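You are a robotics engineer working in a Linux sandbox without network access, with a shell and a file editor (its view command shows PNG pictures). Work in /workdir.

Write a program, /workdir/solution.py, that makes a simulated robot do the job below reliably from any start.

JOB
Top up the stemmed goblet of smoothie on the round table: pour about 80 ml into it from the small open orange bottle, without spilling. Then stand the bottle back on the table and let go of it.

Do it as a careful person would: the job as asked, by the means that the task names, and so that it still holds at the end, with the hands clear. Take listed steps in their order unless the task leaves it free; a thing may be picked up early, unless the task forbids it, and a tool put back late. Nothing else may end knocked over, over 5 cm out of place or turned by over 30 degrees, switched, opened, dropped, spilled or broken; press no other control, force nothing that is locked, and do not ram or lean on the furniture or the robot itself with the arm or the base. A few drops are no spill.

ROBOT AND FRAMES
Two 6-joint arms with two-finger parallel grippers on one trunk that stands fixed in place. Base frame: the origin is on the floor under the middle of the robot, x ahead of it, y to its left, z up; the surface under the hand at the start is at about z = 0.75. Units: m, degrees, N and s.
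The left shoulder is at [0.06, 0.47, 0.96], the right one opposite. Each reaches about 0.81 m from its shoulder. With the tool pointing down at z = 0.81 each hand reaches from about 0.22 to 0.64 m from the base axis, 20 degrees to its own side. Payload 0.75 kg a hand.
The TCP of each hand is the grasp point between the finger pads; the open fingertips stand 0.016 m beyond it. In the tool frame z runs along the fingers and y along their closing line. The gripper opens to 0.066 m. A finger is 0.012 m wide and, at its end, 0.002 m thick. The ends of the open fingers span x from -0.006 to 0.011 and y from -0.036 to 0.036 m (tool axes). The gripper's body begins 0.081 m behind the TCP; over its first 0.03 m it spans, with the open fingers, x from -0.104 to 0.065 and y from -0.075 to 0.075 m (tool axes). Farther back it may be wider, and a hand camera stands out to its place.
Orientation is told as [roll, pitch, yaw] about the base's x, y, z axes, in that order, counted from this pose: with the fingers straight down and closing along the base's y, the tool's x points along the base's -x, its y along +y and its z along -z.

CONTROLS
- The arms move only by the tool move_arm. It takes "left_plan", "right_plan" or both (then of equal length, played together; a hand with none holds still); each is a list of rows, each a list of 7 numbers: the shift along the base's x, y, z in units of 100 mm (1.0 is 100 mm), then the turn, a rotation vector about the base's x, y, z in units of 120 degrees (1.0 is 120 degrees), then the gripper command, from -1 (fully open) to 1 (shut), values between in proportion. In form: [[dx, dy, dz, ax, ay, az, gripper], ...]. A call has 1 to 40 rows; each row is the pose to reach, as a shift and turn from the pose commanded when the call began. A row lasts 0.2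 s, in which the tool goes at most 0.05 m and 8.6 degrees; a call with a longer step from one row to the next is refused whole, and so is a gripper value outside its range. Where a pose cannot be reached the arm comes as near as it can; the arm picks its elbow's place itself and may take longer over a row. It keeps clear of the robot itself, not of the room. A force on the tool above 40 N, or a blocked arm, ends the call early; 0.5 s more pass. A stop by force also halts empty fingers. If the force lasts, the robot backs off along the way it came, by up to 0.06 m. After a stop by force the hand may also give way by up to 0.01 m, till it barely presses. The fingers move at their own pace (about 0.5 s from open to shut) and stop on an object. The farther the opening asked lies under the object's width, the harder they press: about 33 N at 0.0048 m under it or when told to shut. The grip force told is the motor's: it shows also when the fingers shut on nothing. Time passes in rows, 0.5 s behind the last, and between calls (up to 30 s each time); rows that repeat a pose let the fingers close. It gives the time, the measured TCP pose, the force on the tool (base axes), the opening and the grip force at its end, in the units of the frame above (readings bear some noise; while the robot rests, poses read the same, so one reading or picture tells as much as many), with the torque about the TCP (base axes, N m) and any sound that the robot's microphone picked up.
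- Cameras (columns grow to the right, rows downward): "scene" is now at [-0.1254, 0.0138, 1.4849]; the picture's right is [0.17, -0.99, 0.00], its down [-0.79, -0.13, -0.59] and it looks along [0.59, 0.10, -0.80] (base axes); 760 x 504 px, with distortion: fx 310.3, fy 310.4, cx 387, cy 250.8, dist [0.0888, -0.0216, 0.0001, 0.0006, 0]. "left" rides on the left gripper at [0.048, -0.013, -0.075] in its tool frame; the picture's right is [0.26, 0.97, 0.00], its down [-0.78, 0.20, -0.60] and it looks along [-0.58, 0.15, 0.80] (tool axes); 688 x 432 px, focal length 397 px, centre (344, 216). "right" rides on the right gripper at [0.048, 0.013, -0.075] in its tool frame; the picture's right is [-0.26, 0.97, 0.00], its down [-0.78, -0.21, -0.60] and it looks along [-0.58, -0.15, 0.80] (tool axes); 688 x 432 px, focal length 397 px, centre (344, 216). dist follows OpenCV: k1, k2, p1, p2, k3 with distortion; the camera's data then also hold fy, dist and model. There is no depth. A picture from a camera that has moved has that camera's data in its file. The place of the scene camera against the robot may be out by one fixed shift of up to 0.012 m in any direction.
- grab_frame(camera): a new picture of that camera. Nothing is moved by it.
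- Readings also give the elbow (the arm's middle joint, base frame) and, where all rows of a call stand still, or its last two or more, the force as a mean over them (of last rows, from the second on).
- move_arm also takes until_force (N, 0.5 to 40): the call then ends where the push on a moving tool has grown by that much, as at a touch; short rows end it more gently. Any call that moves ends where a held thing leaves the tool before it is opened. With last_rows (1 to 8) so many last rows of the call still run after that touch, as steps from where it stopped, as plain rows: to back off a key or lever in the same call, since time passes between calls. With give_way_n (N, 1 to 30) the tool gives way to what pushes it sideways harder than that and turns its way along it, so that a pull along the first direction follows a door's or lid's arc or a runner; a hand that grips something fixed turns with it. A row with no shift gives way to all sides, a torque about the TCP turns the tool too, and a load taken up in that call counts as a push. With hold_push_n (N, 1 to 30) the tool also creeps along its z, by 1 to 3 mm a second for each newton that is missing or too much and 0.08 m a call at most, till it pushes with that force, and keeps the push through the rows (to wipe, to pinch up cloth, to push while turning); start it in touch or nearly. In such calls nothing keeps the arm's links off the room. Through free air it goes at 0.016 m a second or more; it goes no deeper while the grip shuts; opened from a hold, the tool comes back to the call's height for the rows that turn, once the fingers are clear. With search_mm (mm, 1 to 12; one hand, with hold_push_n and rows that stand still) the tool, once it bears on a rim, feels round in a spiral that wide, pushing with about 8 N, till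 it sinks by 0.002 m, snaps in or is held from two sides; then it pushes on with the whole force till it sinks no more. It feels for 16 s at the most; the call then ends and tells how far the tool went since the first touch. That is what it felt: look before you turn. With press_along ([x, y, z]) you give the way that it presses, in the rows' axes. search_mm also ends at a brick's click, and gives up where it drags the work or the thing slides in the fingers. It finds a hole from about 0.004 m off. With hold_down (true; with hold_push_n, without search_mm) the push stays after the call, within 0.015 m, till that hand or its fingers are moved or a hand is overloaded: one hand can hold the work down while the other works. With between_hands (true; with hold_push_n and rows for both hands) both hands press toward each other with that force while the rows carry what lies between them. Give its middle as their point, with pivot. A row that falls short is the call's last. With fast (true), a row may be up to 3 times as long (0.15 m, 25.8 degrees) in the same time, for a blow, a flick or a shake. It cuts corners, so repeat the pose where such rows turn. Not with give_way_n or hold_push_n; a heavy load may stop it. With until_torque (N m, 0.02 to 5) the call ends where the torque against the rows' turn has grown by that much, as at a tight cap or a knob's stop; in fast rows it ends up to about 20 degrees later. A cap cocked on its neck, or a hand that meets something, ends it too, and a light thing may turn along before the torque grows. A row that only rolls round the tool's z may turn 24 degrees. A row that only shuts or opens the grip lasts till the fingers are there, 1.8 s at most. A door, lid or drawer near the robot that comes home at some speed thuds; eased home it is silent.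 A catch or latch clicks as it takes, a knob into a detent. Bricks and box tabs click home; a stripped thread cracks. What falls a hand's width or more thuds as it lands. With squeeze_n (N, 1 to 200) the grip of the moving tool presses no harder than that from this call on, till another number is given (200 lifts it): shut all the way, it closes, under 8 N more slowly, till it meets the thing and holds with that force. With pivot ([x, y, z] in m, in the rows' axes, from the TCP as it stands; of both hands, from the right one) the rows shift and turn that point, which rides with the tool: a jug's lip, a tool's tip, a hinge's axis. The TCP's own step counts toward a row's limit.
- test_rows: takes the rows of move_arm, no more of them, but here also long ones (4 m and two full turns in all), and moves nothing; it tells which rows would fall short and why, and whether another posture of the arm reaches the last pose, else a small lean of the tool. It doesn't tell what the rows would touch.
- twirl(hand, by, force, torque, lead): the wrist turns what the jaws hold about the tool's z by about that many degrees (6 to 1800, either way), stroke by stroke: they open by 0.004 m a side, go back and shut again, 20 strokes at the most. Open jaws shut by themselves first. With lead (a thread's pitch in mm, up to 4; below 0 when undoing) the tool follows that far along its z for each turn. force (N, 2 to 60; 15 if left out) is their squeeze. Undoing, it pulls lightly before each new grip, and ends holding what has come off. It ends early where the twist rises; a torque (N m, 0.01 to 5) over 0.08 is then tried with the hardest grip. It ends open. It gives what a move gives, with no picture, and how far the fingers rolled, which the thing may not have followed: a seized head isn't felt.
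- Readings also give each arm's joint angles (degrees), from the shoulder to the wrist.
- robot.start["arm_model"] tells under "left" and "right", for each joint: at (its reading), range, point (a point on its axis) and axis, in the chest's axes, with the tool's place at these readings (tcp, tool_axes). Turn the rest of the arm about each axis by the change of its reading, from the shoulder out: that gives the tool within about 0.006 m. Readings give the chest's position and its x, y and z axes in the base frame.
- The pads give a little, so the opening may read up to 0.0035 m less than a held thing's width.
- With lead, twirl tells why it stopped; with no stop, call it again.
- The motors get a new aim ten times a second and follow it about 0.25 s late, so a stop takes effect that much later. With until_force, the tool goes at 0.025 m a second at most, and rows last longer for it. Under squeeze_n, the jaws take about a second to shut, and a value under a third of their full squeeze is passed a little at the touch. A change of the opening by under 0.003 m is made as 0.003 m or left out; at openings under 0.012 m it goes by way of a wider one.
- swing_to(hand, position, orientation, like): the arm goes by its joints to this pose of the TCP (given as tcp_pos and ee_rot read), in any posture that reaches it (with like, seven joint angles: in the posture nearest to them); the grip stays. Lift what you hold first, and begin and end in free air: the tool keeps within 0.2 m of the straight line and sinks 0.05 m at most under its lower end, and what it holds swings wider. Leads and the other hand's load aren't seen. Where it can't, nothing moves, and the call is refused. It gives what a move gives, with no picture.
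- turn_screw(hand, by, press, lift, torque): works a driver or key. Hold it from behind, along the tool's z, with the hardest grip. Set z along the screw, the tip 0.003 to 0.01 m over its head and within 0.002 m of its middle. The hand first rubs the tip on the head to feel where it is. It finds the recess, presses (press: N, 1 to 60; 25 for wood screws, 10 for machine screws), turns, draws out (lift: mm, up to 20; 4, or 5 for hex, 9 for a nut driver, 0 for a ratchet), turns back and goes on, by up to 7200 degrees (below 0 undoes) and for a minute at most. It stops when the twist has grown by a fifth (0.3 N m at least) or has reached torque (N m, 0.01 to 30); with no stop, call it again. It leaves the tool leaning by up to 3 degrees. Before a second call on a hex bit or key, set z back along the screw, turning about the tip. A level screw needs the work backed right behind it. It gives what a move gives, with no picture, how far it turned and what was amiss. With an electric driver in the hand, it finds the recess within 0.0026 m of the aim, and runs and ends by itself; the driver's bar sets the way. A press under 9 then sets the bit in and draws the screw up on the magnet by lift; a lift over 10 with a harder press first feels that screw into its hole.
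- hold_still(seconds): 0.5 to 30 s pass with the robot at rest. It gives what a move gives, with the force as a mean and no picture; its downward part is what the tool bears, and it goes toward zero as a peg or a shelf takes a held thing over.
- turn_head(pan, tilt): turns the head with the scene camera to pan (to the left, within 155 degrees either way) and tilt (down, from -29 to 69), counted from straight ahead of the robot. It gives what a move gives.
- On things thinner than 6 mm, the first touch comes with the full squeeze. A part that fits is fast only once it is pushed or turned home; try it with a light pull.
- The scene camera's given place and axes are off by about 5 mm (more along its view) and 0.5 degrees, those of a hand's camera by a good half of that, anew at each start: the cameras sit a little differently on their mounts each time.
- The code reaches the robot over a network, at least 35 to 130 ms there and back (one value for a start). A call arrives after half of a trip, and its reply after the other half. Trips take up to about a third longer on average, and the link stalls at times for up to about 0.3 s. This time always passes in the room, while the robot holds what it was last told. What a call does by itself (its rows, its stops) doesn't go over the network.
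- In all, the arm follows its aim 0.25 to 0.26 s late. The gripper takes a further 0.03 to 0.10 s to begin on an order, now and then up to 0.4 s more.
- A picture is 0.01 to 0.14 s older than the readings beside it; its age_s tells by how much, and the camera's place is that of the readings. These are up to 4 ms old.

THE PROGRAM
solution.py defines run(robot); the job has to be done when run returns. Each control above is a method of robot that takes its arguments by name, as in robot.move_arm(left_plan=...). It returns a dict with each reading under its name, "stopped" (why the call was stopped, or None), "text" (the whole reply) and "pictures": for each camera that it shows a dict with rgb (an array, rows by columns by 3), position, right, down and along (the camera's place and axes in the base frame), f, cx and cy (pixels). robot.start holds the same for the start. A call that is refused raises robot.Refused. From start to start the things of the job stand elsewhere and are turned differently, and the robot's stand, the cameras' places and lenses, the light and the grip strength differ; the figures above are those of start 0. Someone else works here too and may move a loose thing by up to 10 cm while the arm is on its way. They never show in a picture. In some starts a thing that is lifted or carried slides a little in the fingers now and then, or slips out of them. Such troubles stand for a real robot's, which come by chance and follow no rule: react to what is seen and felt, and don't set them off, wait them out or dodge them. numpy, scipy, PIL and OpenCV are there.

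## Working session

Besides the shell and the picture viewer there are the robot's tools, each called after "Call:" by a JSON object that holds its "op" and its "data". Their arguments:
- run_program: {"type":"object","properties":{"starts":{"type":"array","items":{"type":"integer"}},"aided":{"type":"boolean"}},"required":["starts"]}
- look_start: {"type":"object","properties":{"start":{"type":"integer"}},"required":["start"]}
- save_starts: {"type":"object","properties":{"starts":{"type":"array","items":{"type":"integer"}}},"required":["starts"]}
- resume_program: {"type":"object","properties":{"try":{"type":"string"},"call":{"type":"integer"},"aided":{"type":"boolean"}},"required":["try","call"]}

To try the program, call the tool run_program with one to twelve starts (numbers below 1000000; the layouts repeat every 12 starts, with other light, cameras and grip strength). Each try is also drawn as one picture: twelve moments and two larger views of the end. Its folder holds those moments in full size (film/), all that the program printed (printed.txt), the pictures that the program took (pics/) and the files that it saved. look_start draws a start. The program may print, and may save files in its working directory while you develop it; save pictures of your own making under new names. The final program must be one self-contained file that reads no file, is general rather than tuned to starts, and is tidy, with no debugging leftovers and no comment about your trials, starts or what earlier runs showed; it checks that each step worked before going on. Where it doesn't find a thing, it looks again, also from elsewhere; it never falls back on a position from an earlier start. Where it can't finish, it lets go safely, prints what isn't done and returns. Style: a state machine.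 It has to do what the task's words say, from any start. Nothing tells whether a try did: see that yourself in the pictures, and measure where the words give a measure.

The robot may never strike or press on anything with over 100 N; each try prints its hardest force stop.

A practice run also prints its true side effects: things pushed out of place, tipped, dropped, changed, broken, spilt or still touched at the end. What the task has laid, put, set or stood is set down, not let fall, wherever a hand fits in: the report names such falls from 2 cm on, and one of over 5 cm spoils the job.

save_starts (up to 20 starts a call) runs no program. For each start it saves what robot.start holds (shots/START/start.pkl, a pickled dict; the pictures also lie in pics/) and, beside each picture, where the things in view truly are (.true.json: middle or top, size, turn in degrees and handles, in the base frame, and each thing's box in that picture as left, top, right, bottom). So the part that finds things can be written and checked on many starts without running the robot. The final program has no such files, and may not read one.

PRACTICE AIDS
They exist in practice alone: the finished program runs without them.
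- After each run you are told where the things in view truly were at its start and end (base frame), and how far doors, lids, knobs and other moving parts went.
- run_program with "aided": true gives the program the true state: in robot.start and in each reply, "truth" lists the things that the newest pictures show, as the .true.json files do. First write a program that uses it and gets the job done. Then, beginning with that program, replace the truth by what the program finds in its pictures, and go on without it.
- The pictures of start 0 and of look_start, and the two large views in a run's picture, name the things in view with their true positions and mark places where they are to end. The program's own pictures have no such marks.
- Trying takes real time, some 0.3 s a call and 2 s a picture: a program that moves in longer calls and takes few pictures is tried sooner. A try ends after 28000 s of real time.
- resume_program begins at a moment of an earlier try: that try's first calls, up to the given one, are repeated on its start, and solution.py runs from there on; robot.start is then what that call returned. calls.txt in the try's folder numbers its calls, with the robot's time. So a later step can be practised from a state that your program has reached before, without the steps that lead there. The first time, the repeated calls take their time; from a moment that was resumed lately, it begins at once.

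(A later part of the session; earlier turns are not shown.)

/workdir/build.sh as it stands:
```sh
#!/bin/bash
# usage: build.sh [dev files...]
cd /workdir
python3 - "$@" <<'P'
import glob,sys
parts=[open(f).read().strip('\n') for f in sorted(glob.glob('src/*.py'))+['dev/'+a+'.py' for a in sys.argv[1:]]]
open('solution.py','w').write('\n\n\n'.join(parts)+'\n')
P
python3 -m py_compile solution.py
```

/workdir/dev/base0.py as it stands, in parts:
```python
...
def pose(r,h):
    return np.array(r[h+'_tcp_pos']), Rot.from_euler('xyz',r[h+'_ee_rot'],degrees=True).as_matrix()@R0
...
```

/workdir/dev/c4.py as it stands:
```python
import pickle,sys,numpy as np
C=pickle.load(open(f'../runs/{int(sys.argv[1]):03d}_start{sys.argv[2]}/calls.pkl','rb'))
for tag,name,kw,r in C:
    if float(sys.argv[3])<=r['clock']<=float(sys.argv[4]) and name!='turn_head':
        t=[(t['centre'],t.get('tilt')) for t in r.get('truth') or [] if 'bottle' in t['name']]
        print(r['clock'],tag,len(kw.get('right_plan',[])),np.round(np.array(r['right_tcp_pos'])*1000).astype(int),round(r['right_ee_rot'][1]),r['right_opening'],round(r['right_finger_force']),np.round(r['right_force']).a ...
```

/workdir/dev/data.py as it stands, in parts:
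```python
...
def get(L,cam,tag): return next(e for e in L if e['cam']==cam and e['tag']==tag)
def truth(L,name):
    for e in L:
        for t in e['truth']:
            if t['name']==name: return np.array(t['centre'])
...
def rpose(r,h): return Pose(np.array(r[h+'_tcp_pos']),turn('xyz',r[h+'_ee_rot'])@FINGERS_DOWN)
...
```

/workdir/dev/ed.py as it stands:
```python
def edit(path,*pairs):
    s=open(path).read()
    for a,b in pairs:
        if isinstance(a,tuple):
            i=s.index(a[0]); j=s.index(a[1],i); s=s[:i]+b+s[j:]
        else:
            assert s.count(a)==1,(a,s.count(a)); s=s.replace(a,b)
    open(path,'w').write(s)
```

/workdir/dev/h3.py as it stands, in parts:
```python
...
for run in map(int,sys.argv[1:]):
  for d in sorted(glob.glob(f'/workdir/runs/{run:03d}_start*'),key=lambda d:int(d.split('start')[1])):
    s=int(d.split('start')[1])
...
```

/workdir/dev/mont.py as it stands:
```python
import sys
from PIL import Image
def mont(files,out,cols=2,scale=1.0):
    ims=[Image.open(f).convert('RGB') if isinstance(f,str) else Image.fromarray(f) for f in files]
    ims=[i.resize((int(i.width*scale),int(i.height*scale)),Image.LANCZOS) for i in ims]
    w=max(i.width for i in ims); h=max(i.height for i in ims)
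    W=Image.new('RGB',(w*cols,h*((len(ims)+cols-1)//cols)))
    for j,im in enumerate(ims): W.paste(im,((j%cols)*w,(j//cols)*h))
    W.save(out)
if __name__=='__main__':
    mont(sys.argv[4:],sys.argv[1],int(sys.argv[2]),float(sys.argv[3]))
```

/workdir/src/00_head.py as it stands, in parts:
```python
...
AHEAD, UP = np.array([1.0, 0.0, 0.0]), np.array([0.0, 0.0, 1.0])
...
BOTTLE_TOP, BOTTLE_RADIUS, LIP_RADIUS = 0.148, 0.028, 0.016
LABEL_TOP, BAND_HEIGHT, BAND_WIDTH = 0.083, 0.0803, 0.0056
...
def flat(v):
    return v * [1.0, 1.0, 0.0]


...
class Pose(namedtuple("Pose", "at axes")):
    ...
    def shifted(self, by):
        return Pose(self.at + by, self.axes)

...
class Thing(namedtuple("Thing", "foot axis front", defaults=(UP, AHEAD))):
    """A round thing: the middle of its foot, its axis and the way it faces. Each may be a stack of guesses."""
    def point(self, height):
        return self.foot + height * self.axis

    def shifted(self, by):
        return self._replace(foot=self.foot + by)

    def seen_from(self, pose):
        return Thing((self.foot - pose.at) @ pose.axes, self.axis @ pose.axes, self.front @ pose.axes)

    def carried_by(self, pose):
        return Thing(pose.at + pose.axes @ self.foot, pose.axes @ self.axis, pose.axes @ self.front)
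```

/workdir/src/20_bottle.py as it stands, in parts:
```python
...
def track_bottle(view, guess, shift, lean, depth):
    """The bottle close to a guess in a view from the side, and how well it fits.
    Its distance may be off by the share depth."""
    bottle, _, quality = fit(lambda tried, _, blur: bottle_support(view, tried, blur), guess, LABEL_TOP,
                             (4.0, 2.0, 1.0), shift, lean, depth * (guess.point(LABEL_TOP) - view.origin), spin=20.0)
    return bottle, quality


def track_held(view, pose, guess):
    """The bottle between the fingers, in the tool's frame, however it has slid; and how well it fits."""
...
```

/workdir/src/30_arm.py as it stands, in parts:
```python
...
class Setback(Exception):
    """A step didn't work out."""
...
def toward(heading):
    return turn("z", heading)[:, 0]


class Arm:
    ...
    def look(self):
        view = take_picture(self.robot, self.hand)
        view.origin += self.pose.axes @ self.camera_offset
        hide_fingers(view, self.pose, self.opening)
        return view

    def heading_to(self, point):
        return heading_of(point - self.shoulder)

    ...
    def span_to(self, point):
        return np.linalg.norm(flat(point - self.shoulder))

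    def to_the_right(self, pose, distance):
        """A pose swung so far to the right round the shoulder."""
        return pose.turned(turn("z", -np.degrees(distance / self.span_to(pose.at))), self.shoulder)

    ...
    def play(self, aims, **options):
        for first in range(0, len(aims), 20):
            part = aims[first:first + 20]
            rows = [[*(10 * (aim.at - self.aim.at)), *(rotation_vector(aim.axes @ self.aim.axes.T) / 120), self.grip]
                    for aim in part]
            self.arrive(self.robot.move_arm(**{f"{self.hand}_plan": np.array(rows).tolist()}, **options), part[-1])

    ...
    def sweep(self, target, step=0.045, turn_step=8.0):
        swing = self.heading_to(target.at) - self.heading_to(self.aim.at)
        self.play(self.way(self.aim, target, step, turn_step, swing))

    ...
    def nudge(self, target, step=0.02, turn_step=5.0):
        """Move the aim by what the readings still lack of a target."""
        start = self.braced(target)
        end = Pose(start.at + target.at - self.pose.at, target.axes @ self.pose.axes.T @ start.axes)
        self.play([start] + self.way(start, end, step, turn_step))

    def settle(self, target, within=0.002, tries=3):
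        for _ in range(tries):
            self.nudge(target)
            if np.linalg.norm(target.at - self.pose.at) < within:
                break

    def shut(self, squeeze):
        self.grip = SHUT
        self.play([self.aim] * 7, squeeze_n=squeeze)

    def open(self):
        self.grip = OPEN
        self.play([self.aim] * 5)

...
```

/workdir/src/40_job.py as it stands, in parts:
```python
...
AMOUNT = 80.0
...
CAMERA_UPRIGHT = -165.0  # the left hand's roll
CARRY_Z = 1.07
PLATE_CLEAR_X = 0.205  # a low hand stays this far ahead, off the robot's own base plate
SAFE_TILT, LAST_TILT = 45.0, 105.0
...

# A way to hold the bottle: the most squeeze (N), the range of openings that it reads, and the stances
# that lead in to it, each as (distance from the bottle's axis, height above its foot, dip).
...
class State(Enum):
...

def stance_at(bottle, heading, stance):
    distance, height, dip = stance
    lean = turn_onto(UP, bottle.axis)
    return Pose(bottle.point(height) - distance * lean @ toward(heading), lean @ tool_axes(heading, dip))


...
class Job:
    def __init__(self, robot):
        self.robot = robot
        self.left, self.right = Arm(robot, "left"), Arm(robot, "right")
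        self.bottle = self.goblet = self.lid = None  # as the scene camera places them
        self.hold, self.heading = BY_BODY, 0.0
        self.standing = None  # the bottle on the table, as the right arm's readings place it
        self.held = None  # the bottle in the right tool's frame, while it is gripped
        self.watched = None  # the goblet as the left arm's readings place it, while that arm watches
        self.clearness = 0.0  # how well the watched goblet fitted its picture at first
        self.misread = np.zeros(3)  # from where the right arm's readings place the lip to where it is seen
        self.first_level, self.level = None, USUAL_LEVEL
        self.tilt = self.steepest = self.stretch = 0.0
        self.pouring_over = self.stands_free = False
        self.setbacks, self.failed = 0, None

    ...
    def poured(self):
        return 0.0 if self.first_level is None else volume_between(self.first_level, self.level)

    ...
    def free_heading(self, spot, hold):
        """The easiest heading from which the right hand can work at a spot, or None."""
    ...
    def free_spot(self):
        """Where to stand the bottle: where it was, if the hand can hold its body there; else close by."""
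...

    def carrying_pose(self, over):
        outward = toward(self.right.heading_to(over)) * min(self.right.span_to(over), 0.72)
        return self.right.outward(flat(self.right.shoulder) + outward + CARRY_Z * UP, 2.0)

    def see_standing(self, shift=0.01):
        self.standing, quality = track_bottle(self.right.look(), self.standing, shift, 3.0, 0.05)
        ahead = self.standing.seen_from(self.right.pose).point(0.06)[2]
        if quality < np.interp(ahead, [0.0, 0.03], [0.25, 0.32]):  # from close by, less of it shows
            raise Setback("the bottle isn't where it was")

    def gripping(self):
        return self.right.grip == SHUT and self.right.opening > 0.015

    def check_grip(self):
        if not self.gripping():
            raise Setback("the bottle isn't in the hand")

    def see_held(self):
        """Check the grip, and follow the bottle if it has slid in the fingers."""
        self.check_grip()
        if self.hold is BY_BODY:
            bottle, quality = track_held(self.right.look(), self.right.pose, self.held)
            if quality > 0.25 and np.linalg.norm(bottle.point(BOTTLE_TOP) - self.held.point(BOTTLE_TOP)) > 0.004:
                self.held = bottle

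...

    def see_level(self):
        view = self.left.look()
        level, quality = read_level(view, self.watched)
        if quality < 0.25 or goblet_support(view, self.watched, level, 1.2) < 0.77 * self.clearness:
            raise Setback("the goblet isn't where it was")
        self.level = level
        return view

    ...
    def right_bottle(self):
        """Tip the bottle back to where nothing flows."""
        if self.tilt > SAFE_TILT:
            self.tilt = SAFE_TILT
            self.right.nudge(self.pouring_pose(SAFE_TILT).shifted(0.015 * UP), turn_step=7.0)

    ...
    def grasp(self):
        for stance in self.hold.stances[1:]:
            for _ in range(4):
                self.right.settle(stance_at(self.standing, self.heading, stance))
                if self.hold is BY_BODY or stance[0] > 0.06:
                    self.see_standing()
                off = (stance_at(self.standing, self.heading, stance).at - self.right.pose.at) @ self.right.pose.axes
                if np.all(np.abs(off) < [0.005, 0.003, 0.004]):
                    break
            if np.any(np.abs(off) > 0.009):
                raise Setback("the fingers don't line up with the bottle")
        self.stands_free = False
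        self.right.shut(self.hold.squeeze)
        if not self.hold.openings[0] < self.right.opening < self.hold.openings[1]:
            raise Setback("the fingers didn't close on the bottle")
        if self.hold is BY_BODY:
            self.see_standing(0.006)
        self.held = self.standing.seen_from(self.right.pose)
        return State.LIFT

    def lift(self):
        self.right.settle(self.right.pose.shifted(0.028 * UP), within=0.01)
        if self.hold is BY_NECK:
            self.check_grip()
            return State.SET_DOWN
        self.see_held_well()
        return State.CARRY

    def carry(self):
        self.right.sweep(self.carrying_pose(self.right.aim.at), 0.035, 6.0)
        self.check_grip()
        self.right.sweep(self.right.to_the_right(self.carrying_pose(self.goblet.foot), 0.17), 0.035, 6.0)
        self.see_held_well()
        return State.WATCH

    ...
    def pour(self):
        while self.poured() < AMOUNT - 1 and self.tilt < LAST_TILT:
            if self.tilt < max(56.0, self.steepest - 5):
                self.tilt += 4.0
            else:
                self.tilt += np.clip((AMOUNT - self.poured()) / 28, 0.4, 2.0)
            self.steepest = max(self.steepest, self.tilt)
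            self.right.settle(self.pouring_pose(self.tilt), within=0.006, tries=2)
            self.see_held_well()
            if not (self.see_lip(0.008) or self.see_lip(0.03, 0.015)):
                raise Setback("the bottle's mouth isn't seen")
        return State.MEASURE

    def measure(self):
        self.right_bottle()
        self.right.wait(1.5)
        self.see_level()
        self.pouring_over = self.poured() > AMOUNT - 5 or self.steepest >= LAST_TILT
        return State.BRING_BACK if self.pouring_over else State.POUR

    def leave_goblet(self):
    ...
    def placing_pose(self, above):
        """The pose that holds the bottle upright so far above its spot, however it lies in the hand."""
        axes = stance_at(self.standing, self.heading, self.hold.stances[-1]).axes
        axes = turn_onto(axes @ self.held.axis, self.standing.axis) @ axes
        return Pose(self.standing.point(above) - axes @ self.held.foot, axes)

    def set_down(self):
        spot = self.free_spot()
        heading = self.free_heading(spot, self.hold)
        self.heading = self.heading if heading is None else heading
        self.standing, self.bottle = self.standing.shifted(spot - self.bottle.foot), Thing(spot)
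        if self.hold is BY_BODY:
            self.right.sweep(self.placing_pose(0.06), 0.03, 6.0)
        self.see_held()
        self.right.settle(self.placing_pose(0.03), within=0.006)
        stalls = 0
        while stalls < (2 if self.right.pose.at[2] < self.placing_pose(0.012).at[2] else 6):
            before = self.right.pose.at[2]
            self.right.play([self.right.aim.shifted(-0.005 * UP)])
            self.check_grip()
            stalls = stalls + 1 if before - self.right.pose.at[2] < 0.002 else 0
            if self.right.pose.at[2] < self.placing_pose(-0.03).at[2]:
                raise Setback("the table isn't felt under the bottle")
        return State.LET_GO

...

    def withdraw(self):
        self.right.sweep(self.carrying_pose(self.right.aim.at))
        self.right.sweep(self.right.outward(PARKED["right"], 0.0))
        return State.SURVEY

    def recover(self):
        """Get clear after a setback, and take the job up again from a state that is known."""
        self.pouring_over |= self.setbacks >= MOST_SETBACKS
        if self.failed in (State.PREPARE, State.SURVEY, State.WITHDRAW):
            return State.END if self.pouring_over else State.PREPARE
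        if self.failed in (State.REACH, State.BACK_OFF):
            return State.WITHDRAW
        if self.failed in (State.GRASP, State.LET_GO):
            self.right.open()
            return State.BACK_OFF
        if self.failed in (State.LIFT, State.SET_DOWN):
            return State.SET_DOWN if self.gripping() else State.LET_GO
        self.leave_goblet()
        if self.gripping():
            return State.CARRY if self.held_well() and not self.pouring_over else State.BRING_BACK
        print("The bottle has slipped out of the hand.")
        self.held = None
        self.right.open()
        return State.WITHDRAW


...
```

View /workdir/runs/031_start25/film.png

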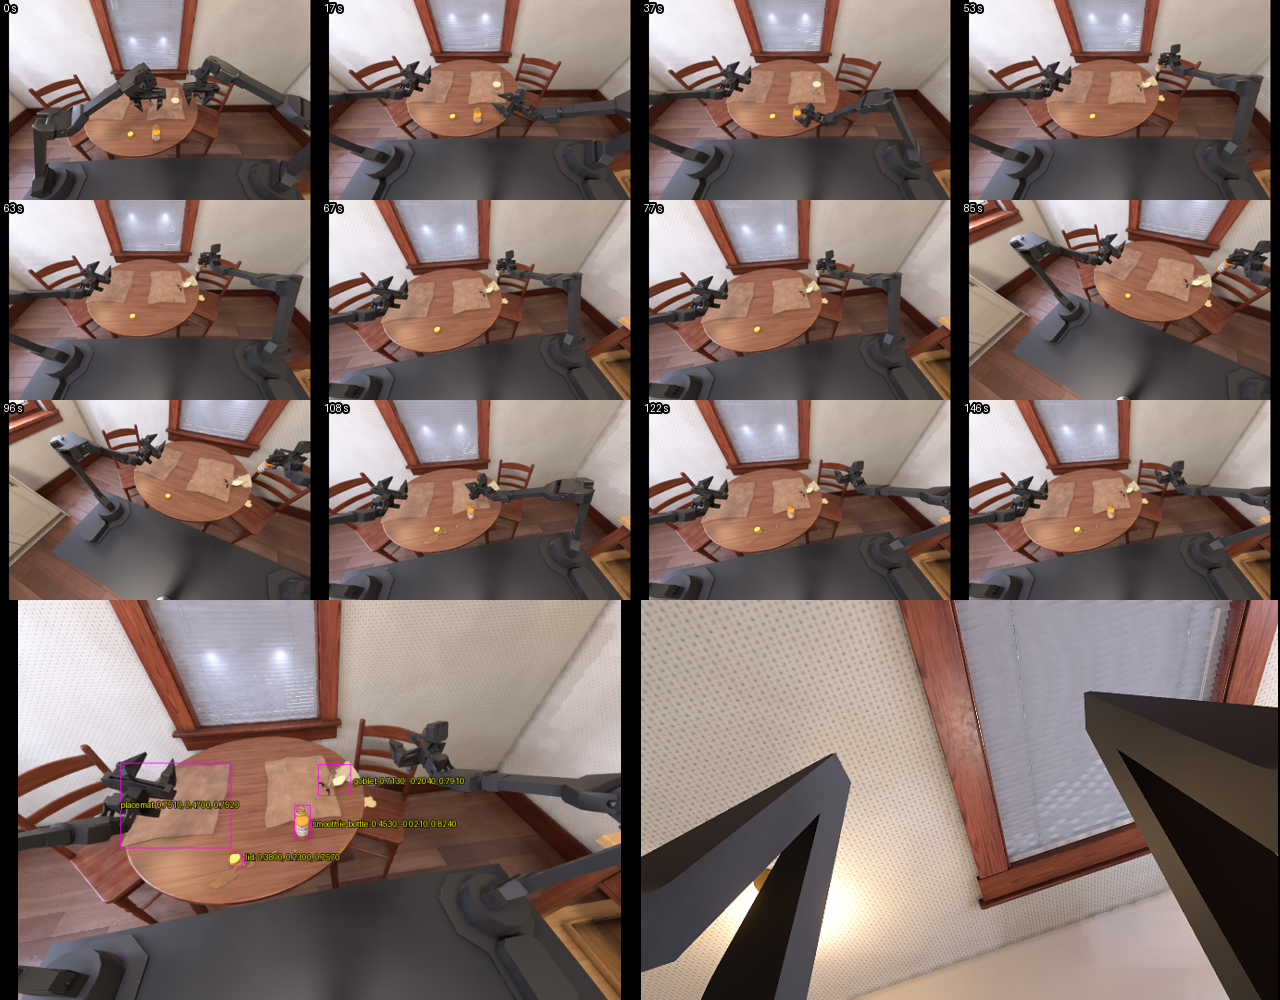

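```bash
cd /workdir/dev && cat > h5.py <<'E'
from data import *
for run in map(int,sys.argv[1:]):
  for d in sorted(glob.glob(f'/workdir/runs/{run:03d}_start*'),key=lambda d:int(d.split('start')[1])):
    try: C=pickle.load(open(d+'/calls.pkl','rb'))
    except Exception: continue
    o=[]; ref=None; prev=None
    for i,(tag,name,kw,r) in enumerate(C):
        t=[t for t in r.get('truth') or [] if 'bottle' in t['name']]
        if not t or r['right_finger_force']<3 or 'right_plan' not in kw: continue
        p=rpose(r,'right'); c=(np.array(t[0]['centre'])-p.at)@p.axes*1000
        if tag=='grasp':
            ref=c; o.append('F%.0f o%.0f:'%(r['right_finger_force'],r['right_opening']*1000))
        elif ref is not None and tag in('lift','carry'): o.append('%s %.0f,%.0f'%(tag[0],(c-ref)[0],(c-ref)[2]))
    print(d.split('/')[-1].replace('_start','/'),*o[:14])
E
python3 h5.py 14 15 24 31; python3 c4.py 14 10 30 50; cat crush.py | head -30; cat ../runs/025_start*/printed.txt | cut -c1-200 | head -30
```

```text
014/1 F26 o48: l 0,-0 l 0,-0 c 1,-0 c 1,-3 c 2,-2
014/2 F31 o48: l -1,-0 l -0,0 c 1,5 c 2,9 c 1,9
014/3 F22 o50: l -0,0 l -0,0 c -0,3 c 2,-4 c 2,-3
014/4 F33 o49: l 0,0 l 1,-0 c 1,-1 c 2,1 c 2,1
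014/5 F33 o30: l -1,2 l -1,2 F33 o49:
014/6 F33 o49: l -1,-0 c -2,-1 c -0,-4 c 0,-4
014/7 F26 o50: l 0,0 l 1,-0 c 1,-0 c 1,1 c 1,1
014/8 F30 o28: l -1,1 l -1,1 F31 o46: l 11,-0 l 11,0 c 13,2 c 18,-1 c 18,-1
014/9 F32 o48: l -1,1 l -0,-0 c -3,-0 c -3,-1
014/10 F31 o48: l 1,-1 l 0,-1 c 256,42
014/11 F32 o49: l -0,0 l 0,1 c 2,-3 c 1,-5
014/20 F30 o28: l -1,2 l -0,1 F31 o45: l -1,0 l -0,0 c 2,3 c 3,4 c 3,3
015/3 F23 o50: l 0,0 c -1,2 c 2,-3 c 10,-5
015/5 F33 o29: l -1,-0 F32 o49: l 2,-4 c 3,-4 c 7,-6 c 6,-7
015/9 F33 o50: l -0,0 c -3,-1 c -4,-2
024/8 F30 o28: l 1,-0 F31 o46: l -0,-0 c 2,1 c 4,0 c 4,0
024/12 F24 o50: l -1,0 c 1,2 c 8,-3
024/13 F30 o47: l 0,-0 c -0,0 c 1,-2 c 1,-2
024/14 F21 o50: l 0,0 c 2,4 c 2,9 c 2,8
024/15 F20 o49: l 0,0 c -0,2 c -1,-1 c -0,-0 c -1,0 c -1,-0 c -1,-2 c -1,-2
024/16 F25 o49: l 0,0 c -0,0 c 1,1 c 2,2
024/17 F27 o49: l 0,0 c 2,-1 c 0,-4 c 0,-4
024/18 F32 o49: l -1,0 c -2,-1 c 0,-4 c 1,-5
024/19 F29 o49: l -0,-0 c 1,0 c 2,1 c 1,1
024/20 F32 o27: l 1,-0 F32 o45: l 0,-0 c 2,3 c 3,4 c 4,4
024/21 F23 o51: l -0,0 c 1,-1 c -0,-3
024/22 F27 o49: l -1,0 c 0,-1 c 0,2 c 0,3 c 0,2 c -1,3 c 0,3 c -0,3 c -1,3 c -1,2 c -0,3 c 1,2 c 0,1
031/3 F22 o51: l 26,7 c 27,6 c 26,6 c 25,6 F22 o52: l 26,7
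031/10 F32 o49: l 1,0 c 1,-1 c 1,3
031/12 F24 o51: l -0,1 c 2,2 c 16,3
031/15 F21 o50: l -0,-0 c -1,2 c -2,1 c 3,1
031/24 F32 o50: l -0,-1 c 1,1 c 5,2
031/25 F29 o49: l 0,0 c 95,13 c 100,4 c 101,1 c 102,0 c 102,0 c 101,-0 c 103,-0 c 102,-1 c 103,-1 c 102,-1 c 102,-1 c 102,-1
031/28 F33 o50: l 0,-0 c 2,-1 c 3,-0 c 3,-0
031/32 F23 o31: l 22,11 F30 o50: l -1,0 c 6,-4 c 7,-4 c 8,-4
31.4 lift 3 [391  15 826] -75 0.0476 31 [  6  11 -17] ([0.404, -0.001, 0.833], 1)  
32.6 lift 3 [393  17 850] -77 0.0476 30 [  6  12 -14] ([0.406, 0.001, 0.858], 1)  
35.9 carry 9 [ 397   22 1029] -85 0.0 21 [1 0 1] ([0.492, -0.028, 0.777], 90) stopped in row 8 (right hand): the held thing left 
def _lift(j):
    R=j.right; home=R.pose
    for n in (12,16,20,24,28,31,200):
        R.play([R.aim]*4,squeeze_n=n); j.robot.tag=f'sq{n} lift'
        R.settle(home.shifted(0.03*UP),within=0.01); j.robot.tag=f'sq{n} lean'
        R.nudge(Pose(home.at+0.03*UP,turn_by(4*toward(j.heading))@home.axes))
        take_picture(j.robot,'scene'); T=j.robot.truth['smoothie bottle']
        print(n,'opening',R.opening,j.robot.last['right_finger_force'],T['centre'],T['tilt'],R.pose.at*1000)
        stalls=0
        while stalls<4:
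            j.robot.tag=f'sq{n} stall{stalls}'
            b=R.pose.at[2]; R.play([R.aim.shifted(-0.005*UP)]*1)
            stalls+= R.pose.at[2]<home.at[2]+0.008 and b-R.pose.at[2]<0.002
        print('   F',j.robot.last['right_force'],j.robot.last['right_ft_torque'])
        R.play([R.aim.shifted(0.018*UP)])
    return State.END
Job.lift=_lift
def _sg(a,grip,rows=8):
    a.grip=grip; a.play([a.aim]*rows,squeeze_n=12)
Arm.set_grip=_sg
12 opening 0.0307 9.9 [0.207, 0.139, 0.854] 2 [203.6 148.3 910.4]
   F [-2.7, -10.0, 12.4] [-0.36, 0.06, 0.06]
16 opening 0.0301 14.9 [0.205, 0.143, 0.858] 5 [202.3 148.8 912.6]
   F [0.0, -5.0, 12.7] [-0.42, 0.03, 0.07]
20 opening 0.0298 18.1 [0.206, 0.148, 0.858] 10 [202.8 149.5 912.6]
   F [-2.0, -5.3, 13.0] [-0.4, 0.1, 0.0]
24 opening 0.0295 18.2 [0.206, 0.153, 0.858] 18 [203.2 148.2 911. ]
   F [-1.9, -6.8, 14.3] [-0.43, 0.08, 0.03]
28 opening 0.0291 25.4 [0.208, 0.153, 0.861] 20 [204.5 148.  913.6]
   F [-2.6, -14.3, 14.0] [-0.46, 0.13, 0.01]
31 opening 0.0279 29.2 [0.207, 0.156, 0.862] 22 [202.7 148.9 914.5]
   F [-3.9, -14.5, 15.8] [-0.46, 0.17, 0.05]
200 opening 0.0276 27.7 [0.21, 0.157, 0.862] 24 [203.6 148.9 914.2]
   F [-1.7, -4.0, 14.2] [-0.4, 0.25, -0.03]
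Poured about 0 ml.
Not done: the goblet should have got 80 ml.
Not done: the bottle wasn't seen standing free on the table.
12 opening 0.0507 9.7 [0.382, 0.0, 0.852] 4 [379.8   6.3 832.8]
   F [-7.2, -8.0, 17.7] [-0.27, 0.09, -0.08]
16 opening 0.0499 13.8 [0.381, 0.003, 0.859] 3 [379.7   9.9 837.3]
   F [-7.5, -10.0, 19.7] [-0.52, 0.23, -0.04]
20 opening 0.0491 18.0 [0.381, 0.0, 0.858] 4 [379.6   7.8 835.9]
   F [-6.2, -10.1, 18.7] [-0.53, 0.28, -0.06]
24 opening 0.0489 17.2 [0.38, -0.001, 0.859] 4 [379.    7.1 836.2]
   F [-7.4, -10.0, 19.8] [-0.52, 0.32, -0.09]
28 opening 0.0478 23.9 [0.381, -0.001, 0.86] 4 [380.7   9.1 836. ]
   F [-8.0, -11.2, 20.2] [-0.64, 0.28, -0.04]
31 opening 0.0473 31.1 [0.38, 0.0, 0.86] 5 [379.6   8.9 835.5]
   F [-8.9, -12.5, 21.1] [-0.7, 0.31, -0.1]
200 opening 0.0473 31.5 [0.379, -0.001, 0.86] 5 [379.3   7.3 835.1]
```

```bash
cd /workdir/dev && cat > depth2.py <<'E'
# ---- development only: how well each depth holds
def _lift(j):
    R=j.right; R.open(); j.see_standing(); T=lambda:np.array(j.robot.truth['smoothie bottle']['centre'])
    for d in (-0.003,0.003,-0.008,0.007)*3:
        for _ in range(2):
            R.settle(stance_at(j.standing,j.heading,(d,0.058,14)),within=.002,tries=2); j.standing=track_bottle(R.look(),j.standing,.01,3.,.05)[0]
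        a=j.standing.seen_from(R.pose).point(.058)
        R.shut(200); p=R.pose; aim=R.aim; t=T(); o=R.opening
        R.settle(p.shifted(.022*UP),within=.01); sl=(R.pose.at-p.at)-(T()-t)
        print('z%.0f o%.0f slid %.0f'%(a[2]*1000,o*1000,sl[2]*1000),end=' | ')
        R.settle(p.shifted(sl[2]*UP),within=.004,tries=2)
        R.open()
    return State.END
Job.lift=_lift; Job.report=lambda j:None
E
cd .. && ./build.sh spy trace depth2
```

```text
(no output)
```

Call:
{"op": "run_program", "data": {"starts": [3,25], "aided": true}}

```text
start 3: the program ran to its end; ended at 175 s after 134 calls; force stops 0; side effects: none; picture: runs/032_start3/film.png
truly, at the start (base frame, m): smoothie bottle middle [0.351, -0.075, 0.824], turned 43.0 degrees; goblet middle [0.654, -0.142, 0.837], turned 84.0 degrees; lid middle [0.28, 0.18, 0.757], turned -90.0 degrees
truly, at the end (base frame, m): smoothie bottle middle [0.323, -0.08, 0.824], turned 51.0 degrees; goblet middle [0.654, -0.142, 0.837], turned 84.0 degrees; lid middle [0.28, 0.18, 0.757], turned -90.0 degrees; placemat middle [0.645, -0.086, 0.752], its own corners [[0.402, 0.072, 0.752], [0.411, -0.244, 0.752], [0.872, -0.235, 0.753], [0.864, 0.08, 0.752]], 100% lying open; placemat middle [0.651, 0.42, 0.752], its own corners [[0.415, 0.589, 0.753], [0.409, 0.273, 0.755], [0.872, 0.261, 0.756], [0.878, 0.577, 0.751]], 100% lying open
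z-4 o49 slid -0 | z3 o52 slid -1 | z-8 o48 slid 1 | z8 o52 slid 0 | z-3 o50 slid -0 | z3 o51 slid -1 | z-8 o48 slid -0 | z7 o52 slid 0 | z-4 o50 slid -0 | z2 o51 slid -0 | z-8 o48 slid -0 | z7 o52 slid -1 |

start 25: the program ran to its end; ended at 175 s after 133 calls; force stops 0; side effects: bottle mango broken; picture: runs/032_start25/film.png
truly, at the start (base frame, m): smoothie bottle middle [0.346, 0.039, 0.824], turned 55.0 degrees; goblet middle [0.655, -0.119, 0.837], turned 84.0 degrees; lid middle [0.38, 0.23, 0.757], turned -90.0 degrees
truly, at the end (base frame, m): smoothie bottle middle [0.35, 0.042, 0.824], turned 54.0 degrees; goblet middle [0.655, -0.119, 0.837], turned 84.0 degrees; lid middle [0.38, 0.23, 0.757], turned -90.0 degrees; placemat middle [0.745, -0.036, 0.752], its own corners [[0.501, 0.122, 0.752], [0.51, -0.194, 0.752], [0.973, -0.185, 0.753], [0.964, 0.131, 0.752]], 100% lying open; placemat middle [0.751, 0.47, 0.752], its own corners [[0.515, 0.639, 0.753], [0.509, 0.323, 0.755], [0.972, 0.311, 0.756], [0.978, 0.627, 0.751]], 100% lying open
z-3 o46 slid -0 | z2 o48 slid 2 | !! grasp move_arm None [('heard', 'crack')]
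z-9 o43 slid -0 | z8 o47 slid -0 | z-1 o44 slid -0 | z4 o47 slid 0 | z-7 o44 slid -0 | z8 o47 slid 0 | z-4 o44 slid 0 | z4 o47 slid -1 | z-7 o44 slid -1 | z6 o47 slid -0 |
```

```bash
cd /workdir/dev && python3 c4.py 31 32 33 56; python3 - <<'E'
import pickle,glob,numpy as np
for d in sorted(glob.glob('../runs/029*')+glob.glob('../runs/031*')):
    C=pickle.load(open(d+'/calls.pkl','rb')); o=[]
    for a,b in zip(C,C[1:]):
        if b[0]=='set_down' and 'right_plan' in b[2]:
            p=np.array(b[2]['right_plan'])[-1]
            o.append(('%.0f/%.0f' if abs(p[2]+.05)<1e-6 else '(%.0f/%.0f)')%((b[3]['right_tcp_pos'][2]-a[3]['right_tcp_pos'][2])*1000,b[3]['right_force'][2]))
    if len(o)<30: print(d[-2:],*o)
E
```

```text
35.7 grasp 7 [206 146 880] -59 0.0308 23 [ -5 -10   4] ([0.215, 0.136, 0.825], 2)  
37.1 lift 4 [208 144 904] -59 0.0295 20 [-2  0 -7] ([0.216, 0.132, 0.824], 1)  
38.7 set_down 5 [252 147 906] -59 0.0292 25 [ -8 -13   6] ([0.259, 0.135, 0.827], 1)  
39.5 set_down 1 [253 148 903] -59 0.0292 25 [ -7 -12   8] ([0.259, 0.136, 0.824], 0)  
40.4 set_down 1 [254 149 903] -60 0.029 25 [-4 -9  7] ([0.259, 0.137, 0.824], 1)  
41.1 set_down 1 [254 150 904] -61 0.029 25 [-4 -6  8] ([0.259, 0.137, 0.824], 1)  
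42.0 set_down 1 [255 151 904] -61 0.029 25 [-3 -8  9] ([0.26, 0.138, 0.824], 2)  
42.7 set_down 1 [255 153 903] -62 0.029 25 [-4 -8 12] ([0.26, 0.139, 0.825], 2)  
43.4 set_down 1 [256 154 904] -62 0.029 24 [ -5 -13  15] ([0.26, 0.139, 0.825], 3)  
44.2 set_down 1 [257 155 904] -63 0.029 25 [ -5 -11  16] ([0.261, 0.14, 0.825], 3)  
44.9 let_go 1 [257 155 904] -63 0.029 25 [-4 -8 10] ([0.26, 0.14, 0.825], 3)  
46.7 let_go 5 [255 153 889] -61 0.0661 0 [2 0 3] ([0.259, 0.136, 0.824], 0)  
48.2 back_off 5 [244 116 906] -63 0.0661 0 [ 7 17 -6] ([0.259, 0.136, 0.824], 0)  
49.8 back_off 5 [226  77 894] -60 0.0661 0 [ 6 16 -7] ([0.259, 0.136, 0.824], 0)  
51.1 back_off 4 [217  45 892] -60 0.0661 0 [ 4 15 -6] ([0.259, 0.136, 0.824], 0)  
52.8 withdraw 6 [ 216   47 1046] -85 0.0661 0 [ 1  8 -5] ([0.259, 0.136, 0.824], 0)  
24 (-179/5) (-17/6) -4/6 -5/7 -6/6 -5/8 -4/7 -5/8 -1/9 -1/12
25 (-167/4) (-17/5) -5/5 -4/5 -5/5 -4/4 -6/4 -5/5 -4/6 -0/10 -0/12 (-188/7) (-10/6) -5/7 -4/7 -5/6 -5/9 -5/7 -5/7 -1/9 0/13
26 (-180/7) (-3/8) -5/8 -4/8 -5/8 -5/7 -5/8 -5/8 -2/12 -0/15 0/20
27 (-192/8) (-15/9) -5/8 -5/8 -4/9 -5/8 -5/9 -5/9 -2/13 0/15 -0/19
28 (-177/6) (-11/8) -6/8 -4/8 -5/8 -5/8 -4/8 -4/9 0/11 0/14
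29 (-202/6) (-24/7) -4/8 -5/7 -5/8 -5/8 -5/8 -1/13 0/18
30 (-182/8) (-16/7) -4/8 -6/8 -6/8 -6/9 -4/8 -5/10 -1/11 0/14
31 (-191/6) (-19/8) -6/7 -5/7 -5/8 -5/8 -6/8 -4/8 -0/11 -0/15
32 (7/7) -5/8 -2/4 -3/3 -3/2 -5/2 -5/3 -6/2 -1/6 0/6 (-182/5)
33 (-171/5) (-17/6) -4/7 -5/7 -6/7 -6/8 -4/7 -3/9 -0/12 0/13
34 (-153/5) (-20/8) -5/8 -5/8 -5/8 -5/8 -4/9 -5/8 -1/11 -0/13
35 (-193/7) (-22/7) -5/9 -4/9 -4/9 -5/8 -5/8 -5/10 -1/13 0/16
10 (-173/8) (-17/8) -5/8 -4/9 -5/9 -5/8 -5/8 -5/9 -5/9 -0/12 -0/13
12 (-165/4) (-11/3) -6/5 -5/6 -5/6 -5/5 -5/6 -5/6 -3/8 -0/11 0/13
15 (-180/8) (1/10) (-3/4) -6/6 -6/7 -7/8 -5/10 -5/10 0/13 0/16
24 (-182/6) (-11/7) -5/7 -5/8 -4/6 -5/7 -4/8 -5/8 -2/10 -0/13 -0/15
25
28 (-182/6) (0/6) -6/6 -5/8 -5/7 -5/7 -5/7 -6/7 -5/8 -1/11 -0/12
32 (3/6) -3/8 0/7 0/8 0/9 -0/12 0/15 0/16 (-190/5) (-14/6) -5/7 -4/8 -5/8 -6/7 -5/8 -2/9 -0/12 -0/13
```

```bash
cd /workdir/dev && grep held ../runs/031_start25/trace.txt | head -5; grep held ../runs/031_start3/trace.txt | cut -c1-100; cp -r ../src src_v3 && python3 - <<'E'
from ed import edit
edit('../src/40_job.py',
("CARRY_Z = 1.07\n","CARRY_Z = 1.09\nSQUEEZE = 25.0  # N; the gripper's full squeeze is too much for the bottle\n"),
(('# A way to hold the bottle','def stance_at'),'''# A way to hold the bottle: the range of openings that it reads, and the stances that lead in to it,
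# each as (distance from the bottle's axis, height above its foot, dip).
# The neck is held only to shift a bottle that stands where the hand can't get at its body.
Hold = namedtuple("Hold", "openings stances")
BY_BODY = Hold((0.040, 0.060), [(0.11, 0.088, 30), (0.065, 0.064, 18), (0.028, 0.059, 14), (0.0, 0.058, 14)])
BY_NECK = Hold((0.018, 0.045), [(0.115, 0.125, 33), (0.085, 0.125, 33), (0.04, 0.136, 30), (-0.002, 0.136, 30)])


class State(Enum):
    PREPARE, SURVEY, REACH, GRASP, LIFT, CARRY, WATCH, LINE_UP, POUR, MEASURE = range(10)
    BRING_BACK, LOWER, SET_DOWN, LET_GO, BACK_OFF, WITHDRAW, RECOVER, END = range(10, 18)


'''),
("shut(self.hold.squeeze)","shut(SQUEEZE)"),
("        self.watched = None  # the goblet as","        self.grasp_opening = 0.0\n        self.watched = None  # the goblet as"),
(("    def carrying_pose","    def gripping"),'''    def carrying_pose(self, over):
        outward = toward(self.right.heading_to(over)) * min(self.right.span_to(over), 0.71)
        height = CARRY_Z + (max(self.grip_height() - LABEL_TOP, 0) if self.held else 0)
        return self.right.outward(flat(self.right.shoulder) + outward + height * UP, 2.0)

    def see_standing(self, shift=0.01):
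        bottle, quality = track_bottle(self.right.look(), self.standing, shift, 3.0, 0.05)
        ahead = bottle.seen_from(self.right.pose).point(0.06)[2]
        if quality < np.interp(ahead, [0.005, 0.03], [0.25, 0.32]):  # from close by, less of it shows
            raise Setback("the bottle isn't where it was")
        self.standing = bottle

'''),
(("    def see_held(self)","    def see_level"),'''    def grip_height(self):
        return -self.held.foot @ self.held.axis

    def see_held(self):
        """Check the grip, and follow the bottle if it has slid in the fingers. Tells whether the hold does for pouring."""
        self.check_grip()
        if self.hold is BY_NECK:
            return False
        bottle, quality = track_held(self.right.look(), self.right.pose, self.held)
        narrowed = self.grasp_opening - self.right.opening
        if quality < 0.25 or narrowed > 0.008:  # past the label, only the opening tells how far up the fingers are
            height = np.interp(narrowed, [0.0, 0.008, 0.02], [0.09, 0.1, 0.135])
            self.held = self.held.shifted((self.grip_height() - height) * self.held.axis)
            return False
        if np.linalg.norm(bottle.point(BOTTLE_TOP) - self.held.point(BOTTLE_TOP)) > 0.004:
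            self.held = bottle
        ahead = self.held.point(self.grip_height())[2]
        return self.grip_height() < LABEL_TOP and -0.016 < ahead < 0.012 and abs(self.held.axis[2]) < 0.5

    def see_held_well(self):
        if not self.see_held():
            raise Setback("the bottle has slid too far in the fingers")

'''),
("        self.held = self.standing.seen_from(self.right.pose)\n","        self.held, self.grasp_opening = self.standing.seen_from(self.right.pose), self.right.opening\n"),
(("    def lift(self)","        self.right.sweep(self.right.to_the_right(self.carrying_pose"),'''    def lift(self):
        """Close to the table, a bottle that slides can still be saved: go up in short steps, and check each."""
        for _ in range(4):
            self.right.settle(self.right.pose.shifted(0.028 * UP), within=0.01)
            if self.hold is BY_NECK:
                return State.LOWER
            self.see_held_well()
        self.right.sweep(self.carrying_pose(self.right.aim.at), 0.03, 6.0)
        self.see_held_well()
        return State.CARRY

    def carry(self):
'''),
("self.poured() < AMOUNT - 1 and","self.poured() < AMOUNT - 3.5 and"),
("self.poured() > AMOUNT - 5 or","self.poured() > AMOUNT - 6 or"),
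(("    def set_down(self)","    def withdraw"),'''    def lower(self):
        spot = self.free_spot()
        heading = self.free_heading(spot, self.hold)
        self.heading = self.heading if heading is None else heading
        self.standing, self.bottle = self.standing.shifted(spot - self.bottle.foot), Thing(spot)
        self.see_held()
        if self.clearance() > 0.07:
            self.right.sweep(self.placing_pose(0.065), 0.03, 6.0)
            self.see_held()
        if self.clearance() > 0.02 or self.hold is BY_NECK:
            self.right.settle(self.placing_pose(0.03), within=0.006)
        return State.SET_DOWN

    def set_down(self):
        """Aim lower and lower, till the hand no longer follows."""
        lowest = stance_at(self.standing, self.heading, self.hold.stances[-1]).at[2] - 0.025
        self.right.nudge(self.right.pose.shifted(-0.005 * UP))
        stalls = 0
        while stalls < (2 if self.clearance() < 0.012 else 3):
            before = self.right.pose.at[2]
            self.right.play([self.right.aim.shifted(-0.005 * UP)])
            self.check_grip()
            stalls = stalls + 1 if before - self.right.pose.at[2] < 0.002 else 0
            if self.right.pose.at[2] < lowest:
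                raise Setback("the table isn't felt under the bottle")
        return State.LET_GO

    def let_go(self):
        label_in_sight = self.grip_height() < LABEL_TOP
        self.standing, self.held = self.held.carried_by(self.right.pose), None
        self.right.play([self.right.aim.shifted(0.006 * UP)])
        self.right.open()
        if label_in_sight:
            self.see_standing()
        return State.BACK_OFF

    def back_off(self):
        *targets, gripped = (stance_at(self.standing, self.heading, stance) for stance in self.hold.stances)
        higher = max(self.right.pose.at[2] - gripped.at[2], 0)
        for target in reversed(targets):
            if (self.right.pose.at - target.at) @ toward(self.heading) > 0.01:
                self.right.settle(target.shifted(higher * UP), within=0.008)
        return State.WITHDRAW

'''),
("    def lower(self):","""    def clearance(self):
        return (self.held.carried_by(self.right.pose).foot - self.standing.foot)[2]

    def lower(self):"""),
(("        if self.failed in (State.LIFT, State.SET_DOWN):","        print(\"The bottle has slipped"),'''        if self.failed in (State.LIFT, State.LOWER, State.SET_DOWN):
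            return State.LOWER if self.gripping() and self.failed is not State.SET_DOWN else State.LET_GO
        self.right_bottle()
        held_well = self.gripping() and self.see_held()
        self.leave_goblet()
        if self.gripping():
            return State.CARRY if held_well and not self.pouring_over else State.BRING_BACK
'''))
E
cd .. && ./build.sh spy trace
```

```text
 held [-8.7  0.   5.9] [ -0.1 -14.5] [0.38] 0.0488 ([0.344, 0.04, 0.848], 1)
 held [-8.7  0.   5.9] [ -0.1 -14.5] [0.19] 0.0203 ([0.707, -0.297, 0.991], 23)
 held [-8.7  0.   5.9] [ -0.1 -14.5] [0.19] 0.0203 ([0.708, -0.298, 0.99], 22)
 held [-8.7  0.   5.9] [ -0.1 -14.5] [0.2] 0.0203 ([0.708, -0.298, 0.989], 22)
 held [-8.7  0.   5.9] [ -0.1 -14.5] [0.2] 0.0203 ([0.708, -0.299, 0.988], 22)
 held [21.6  0.3 11.2] [ -1.5 -17.4] [0.36] 0.0508 ([0.349, -0.073, 0.825], 2)
 held [24.5  0.3  7.3] [ -1.  -18.4] [0.38] 0.0496 ([0.715, -0.3, 1.039], 15)
 held [24.5  0.3  7.3] [ -1.  -18.4] [0.38] 0.0496 ([0.715, -0.301, 1.039], 15)
 held [24.5  0.3  7.3] [ -1.  -18.4] [0.38] 0.0496 ([0.34, -0.077, 0.873], 5)
 held [23.7  0.2 13.5] [ -1.3 -17.2] [0.39] 0.052 ([0.341, -0.075, 0.825], 3)
 held [23.7  0.2 13.5] [ -1.3 -17.2] [0.23] 0.0328 ([0.333, -0.075, 0.824], 1)
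 held [23.7  0.2 13.5] [ -1.3 -17.2] [0.21] 0.0328 ([0.333, -0.078, 0.832], 3)
 held [23.7  0.2 13.5] [ -1.3 -17.2] [0.22] 0.0324 ([0.331, -0.082, 0.833], 7)
 held [23.7  0.2 13.5] [ -1.3 -17.2] [0.24] 0.032 ([0.329, -0.086, 0.834], 11)
```

```bash
cd /workdir/dev && python3 - <<'E'
from ed import edit
edit('../src/40_job.py',(("        for _ in range(4):\n            self.right.settle(self.right.pose.shifted(0.028","        self.right.sweep(self.carrying_pose(self.right.aim.at), 0.03, 6.0)\n        self.see_held_well()"),'''        self.right.settle(self.right.pose.shifted(0.028 * UP), within=0.01)
        if self.hold is BY_NECK:
            return State.LOWER
        self.see_held_well()
        if self.clearance() < 0.085:
            return State.LIFT
'''))
E
cd .. && ./build.sh spy trace
```

```text
(no output)
```

Call:
{"op": "run_program", "data": {"starts": [3,25,10,32,12,26,34,8], "aided": true}}

```text
start 3: the program ran to its end; ended at 233 s after 223 calls; force stops 0; side effects: none; picture: runs/033_start3/film.png
truly, at the start (base frame, m): smoothie bottle middle [0.351, -0.075, 0.824], turned 43.0 degrees; goblet middle [0.654, -0.142, 0.837], turned 84.0 degrees; lid middle [0.28, 0.18, 0.757], turned -90.0 degrees
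truly, at the end (base frame, m): smoothie bottle middle [0.352, -0.074, 0.824], turned 23.0 degrees; goblet middle [0.654, -0.142, 0.837], turned 84.0 degrees; placemat middle [0.651, 0.42, 0.752], its own corners [[0.415, 0.589, 0.753], [0.409, 0.273, 0.755], [0.872, 0.261, 0.756], [0.878, 0.577, 0.751]], 100% lying open; lid middle [0.28, 0.18, 0.757], turned -90.0 degrees
Poured about 80 ml.

start 25: the program ran to its end; ended at 296 s after 252 calls; force stops 0; side effects: none; picture: runs/033_start25/film.png
truly, at the start (base frame, m): smoothie bottle middle [0.346, 0.039, 0.824], turned 55.0 degrees; goblet middle [0.655, -0.119, 0.837], turned 84.0 degrees; lid middle [0.38, 0.23, 0.757], turned -90.0 degrees
truly, at the end (base frame, m): smoothie bottle middle [0.35, 0.028, 0.824], turned 49.0 degrees; goblet middle [0.655, -0.119, 0.837], turned 84.0 degrees; lid middle [0.38, 0.23, 0.757], turned -90.0 degrees; placemat middle [0.751, 0.47, 0.752], its own corners [[0.515, 0.639, 0.753], [0.509, 0.323, 0.755], [0.972, 0.311, 0.756], [0.978, 0.627, 0.751]], 100% lying open
LIFT: the bottle has slid too far in the fingers
Poured about 78 ml.

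start 10: the program ran to its end; ended at 358 s after 392 calls; force stops 0; side effects: none; picture: runs/033_start10/film.png
truly, at the start (base frame, m): smoothie bottle middle [0.406, 0.0, 0.824], turned -131.0 degrees; goblet middle [0.569, 0.04, 0.838], turned -142.0 degrees; lid middle [0.38, 0.28, 0.757], turned -90.0 degrees
truly, at the end (base frame, m): smoothie bottle middle [0.415, 0.001, 0.824], turned -128.0 degrees; goblet middle [0.569, 0.04, 0.838], turned -142.0 degrees; lid middle [0.38, 0.28, 0.757], turned -90.0 degrees; placemat middle [0.751, 0.521, 0.752], its own corners [[0.515, 0.689, 0.753], [0.509, 0.373, 0.755], [0.972, 0.362, 0.756], [0.978, 0.677, 0.751]], 100% lying open
Poured about 75 ml.

start 32: the program ran to its end; ended at 386 s after 270 calls; force stops 0; side effects: bottle mango tipped; spilled 148 ml or g; spilled 27 ml, which were soaked up; something was spilt; picture: runs/033_start32/film.png
truly, at the start (base frame, m): smoothie bottle middle [0.217, 0.135, 0.824], turned -8.0 degrees; goblet middle [0.591, 0.029, 0.837], turned -74.0 degrees; lid middle [0.28, 0.28, 0.757], turned -90.0 degrees
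truly, at the end (base frame, m): smoothie bottle middle [0.296, 0.06, 0.777], turned 5.0 degrees; goblet middle [0.59, 0.03, 0.837], turned -75.0 degrees; lid middle [0.28, 0.28, 0.757], turned -90.0 degrees
POUR: the bottle has slid too far in the fingers
!! set_down move_arm None [('right hand out of reach, approached as far as the arm can', "row 1 (row 1: the arm would meet the robot's body; short by 0.004 m and 0.0 degrees)")]
SET_DOWN: the right arm didn't get there: right hand out of reach, approached as far as the arm can
SURVEY: the bottle and the goblet aren't both seen standing
SURVEY: the bottle and the goblet aren't both seen standing
SURVEY: the bottle and the goblet aren't both seen standing
!! survey move_arm None [('left hand out of reach, approached as far as the arm can', "row 15 (row 15: the arm can't take that pose from this posture; short by 0.025 m and 4.0 degrees)")]
SURVEY: the left arm didn't get there: left hand out of reach, approached as far as the arm can
Poured about 0 ml.
Not done: the goblet should have got 80 ml.
Not done: the bottle wasn't seen standing free on the table.

start 12: the program ran to its end; ended at 201 s after 187 calls; force stops 0; side effects: none; picture: runs/033_start12/film.png
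truly, at the start (base frame, m): smoothie bottle middle [0.277, 0.074, 0.824], turned 114.0 degrees; goblet middle [0.457, -0.046, 0.838], turned 37.0 degrees; lid middle [0.28, 0.28, 0.757], turned -90.0 degrees
truly, at the end (base frame, m): smoothie bottle middle [0.291, 0.081, 0.824], turned 83.0 degrees; goblet middle [0.457, -0.046, 0.838], turned 37.0 degrees; placemat middle [0.651, 0.52, 0.752], its own corners [[0.415, 0.689, 0.753], [0.409, 0.373, 0.755], [0.872, 0.361, 0.756], [0.878, 0.677, 0.751]], 100% lying open; lid middle [0.28, 0.28, 0.757], turned -90.0 degrees
!! set_down move_arm None [('right hand out of reach, approached as far as the arm can', "row 1 (row 1: the arm would meet the robot's body; short by 0.005 m and 0.0 degrees)")]
SET_DOWN: the right arm didn't get there: right hand out of reach, approached as far as the arm can
LET_GO: the bottle isn't where it was
Poured about 82 ml.

start 26: the program ran to its end; ended at 205 s after 196 calls; force stops 0; side effects: none; picture: runs/033_start26/film.png
truly, at the start (base frame, m): smoothie bottle middle [0.312, -0.076, 0.824], turned -94.0 degrees; goblet middle [0.526, -0.167, 0.837], turned 176.0 degrees
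truly, at the end (base frame, m): smoothie bottle middle [0.321, -0.089, 0.824], turned -124.0 degrees; goblet middle [0.526, -0.167, 0.837], turned 176.0 degrees; placemat middle [0.651, 0.421, 0.752], its own corners [[0.415, 0.589, 0.753], [0.409, 0.273, 0.755], [0.872, 0.262, 0.756], [0.878, 0.577, 0.751]], 100% lying open; placemat middle [0.645, -0.085, 0.752], its own corners [[0.401, 0.072, 0.752], [0.41, -0.243, 0.752], [0.873, -0.234, 0.753], [0.864, 0.081, 0.752]], 100% lying open
!! set_down move_arm None [('right hand out of reach, approached as far as the arm can', "row 1 (row 1: the arm would meet the robot's body; short by 0.005 m and 0.0 degrees)")]
SET_DOWN: the right arm didn't get there: right hand out of reach, approached as far as the arm can
!! back_off move_arm None [('right hand out of reach, approached as far as the arm can', "row 1 (row 1: the arm would meet the robot's body; short by 0.007 m and 1.0 degrees)")]
BACK_OFF: the right arm didn't get there: right hand out of reach, approached as far as the arm can
Poured about 77 ml.

start 34: the program ran to its end; ended at 272 s after 298 calls; force stops 0; side effects: none; picture: runs/033_start34/film.png
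truly, at the start (base frame, m): smoothie bottle middle [0.406, 0.0, 0.824], turned -131.0 degrees; goblet middle [0.569, 0.04, 0.838], turned -142.0 degrees; lid middle [0.38, 0.28, 0.757], turned -90.0 degrees
truly, at the end (base frame, m): smoothie bottle middle [0.414, -0.006, 0.824], turned -128.0 degrees; goblet middle [0.569, 0.04, 0.838], turned -142.0 degrees; lid middle [0.38, 0.28, 0.757], turned -90.0 degrees; placemat middle [0.751, 0.52, 0.752], its own corners [[0.515, 0.689, 0.753], [0.509, 0.373, 0.755], [0.972, 0.361, 0.756], [0.978, 0.677, 0.751]], 100% lying open
Poured about 74 ml.

start 8: the program ran to its end; ended at 314 s after 268 calls; force stops 0; side effects: none; picture: runs/033_start8/film.png
truly, at the start (base frame, m): smoothie bottle middle [0.217, 0.135, 0.824], turned -8.0 degrees; goblet middle [0.591, 0.029, 0.837], turned -74.0 degrees; lid middle [0.28, 0.28, 0.757], turned -90.0 degrees
truly, at the end (base frame, m): smoothie bottle middle [0.285, 0.132, 0.824], turned -53.0 degrees; goblet middle [0.591, 0.029, 0.837], turned -74.0 degrees; placemat middle [0.651, 0.52, 0.752], its own corners [[0.415, 0.689, 0.753], [0.409, 0.373, 0.755], [0.872, 0.361, 0.756], [0.878, 0.677, 0.751]], 100% lying open; lid middle [0.28, 0.28, 0.757], turned -90.0 degrees
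!! lower move_arm stopped in row 2 (right hand): the held thing left the tool; the commanded pose is now the measured one []
LOWER: the right arm didn't get there: stopped in row 2 (right hand): the held thing left the tool; the commanded pose is now the measured one
!! lower move_arm stopped in row 5 (right hand): the held thing left the tool; the commanded pose is now the measured one []
LOWER: the right arm didn't get there: stopped in row 5 (right hand): the held thing left the tool; the commanded pose is now the measured one
!! set_down move_arm None [('right hand out of reach, approached as far as the arm can', "row 1 (row 1: the arm would meet the robot's body; short by 0.005 m and 0.0 degrees)")]
SET_DOWN: the right arm didn't get there: right hand out of reach, approached as far as the arm can
LET_GO: the bottle isn't where it was
Poured about 76 ml.
```

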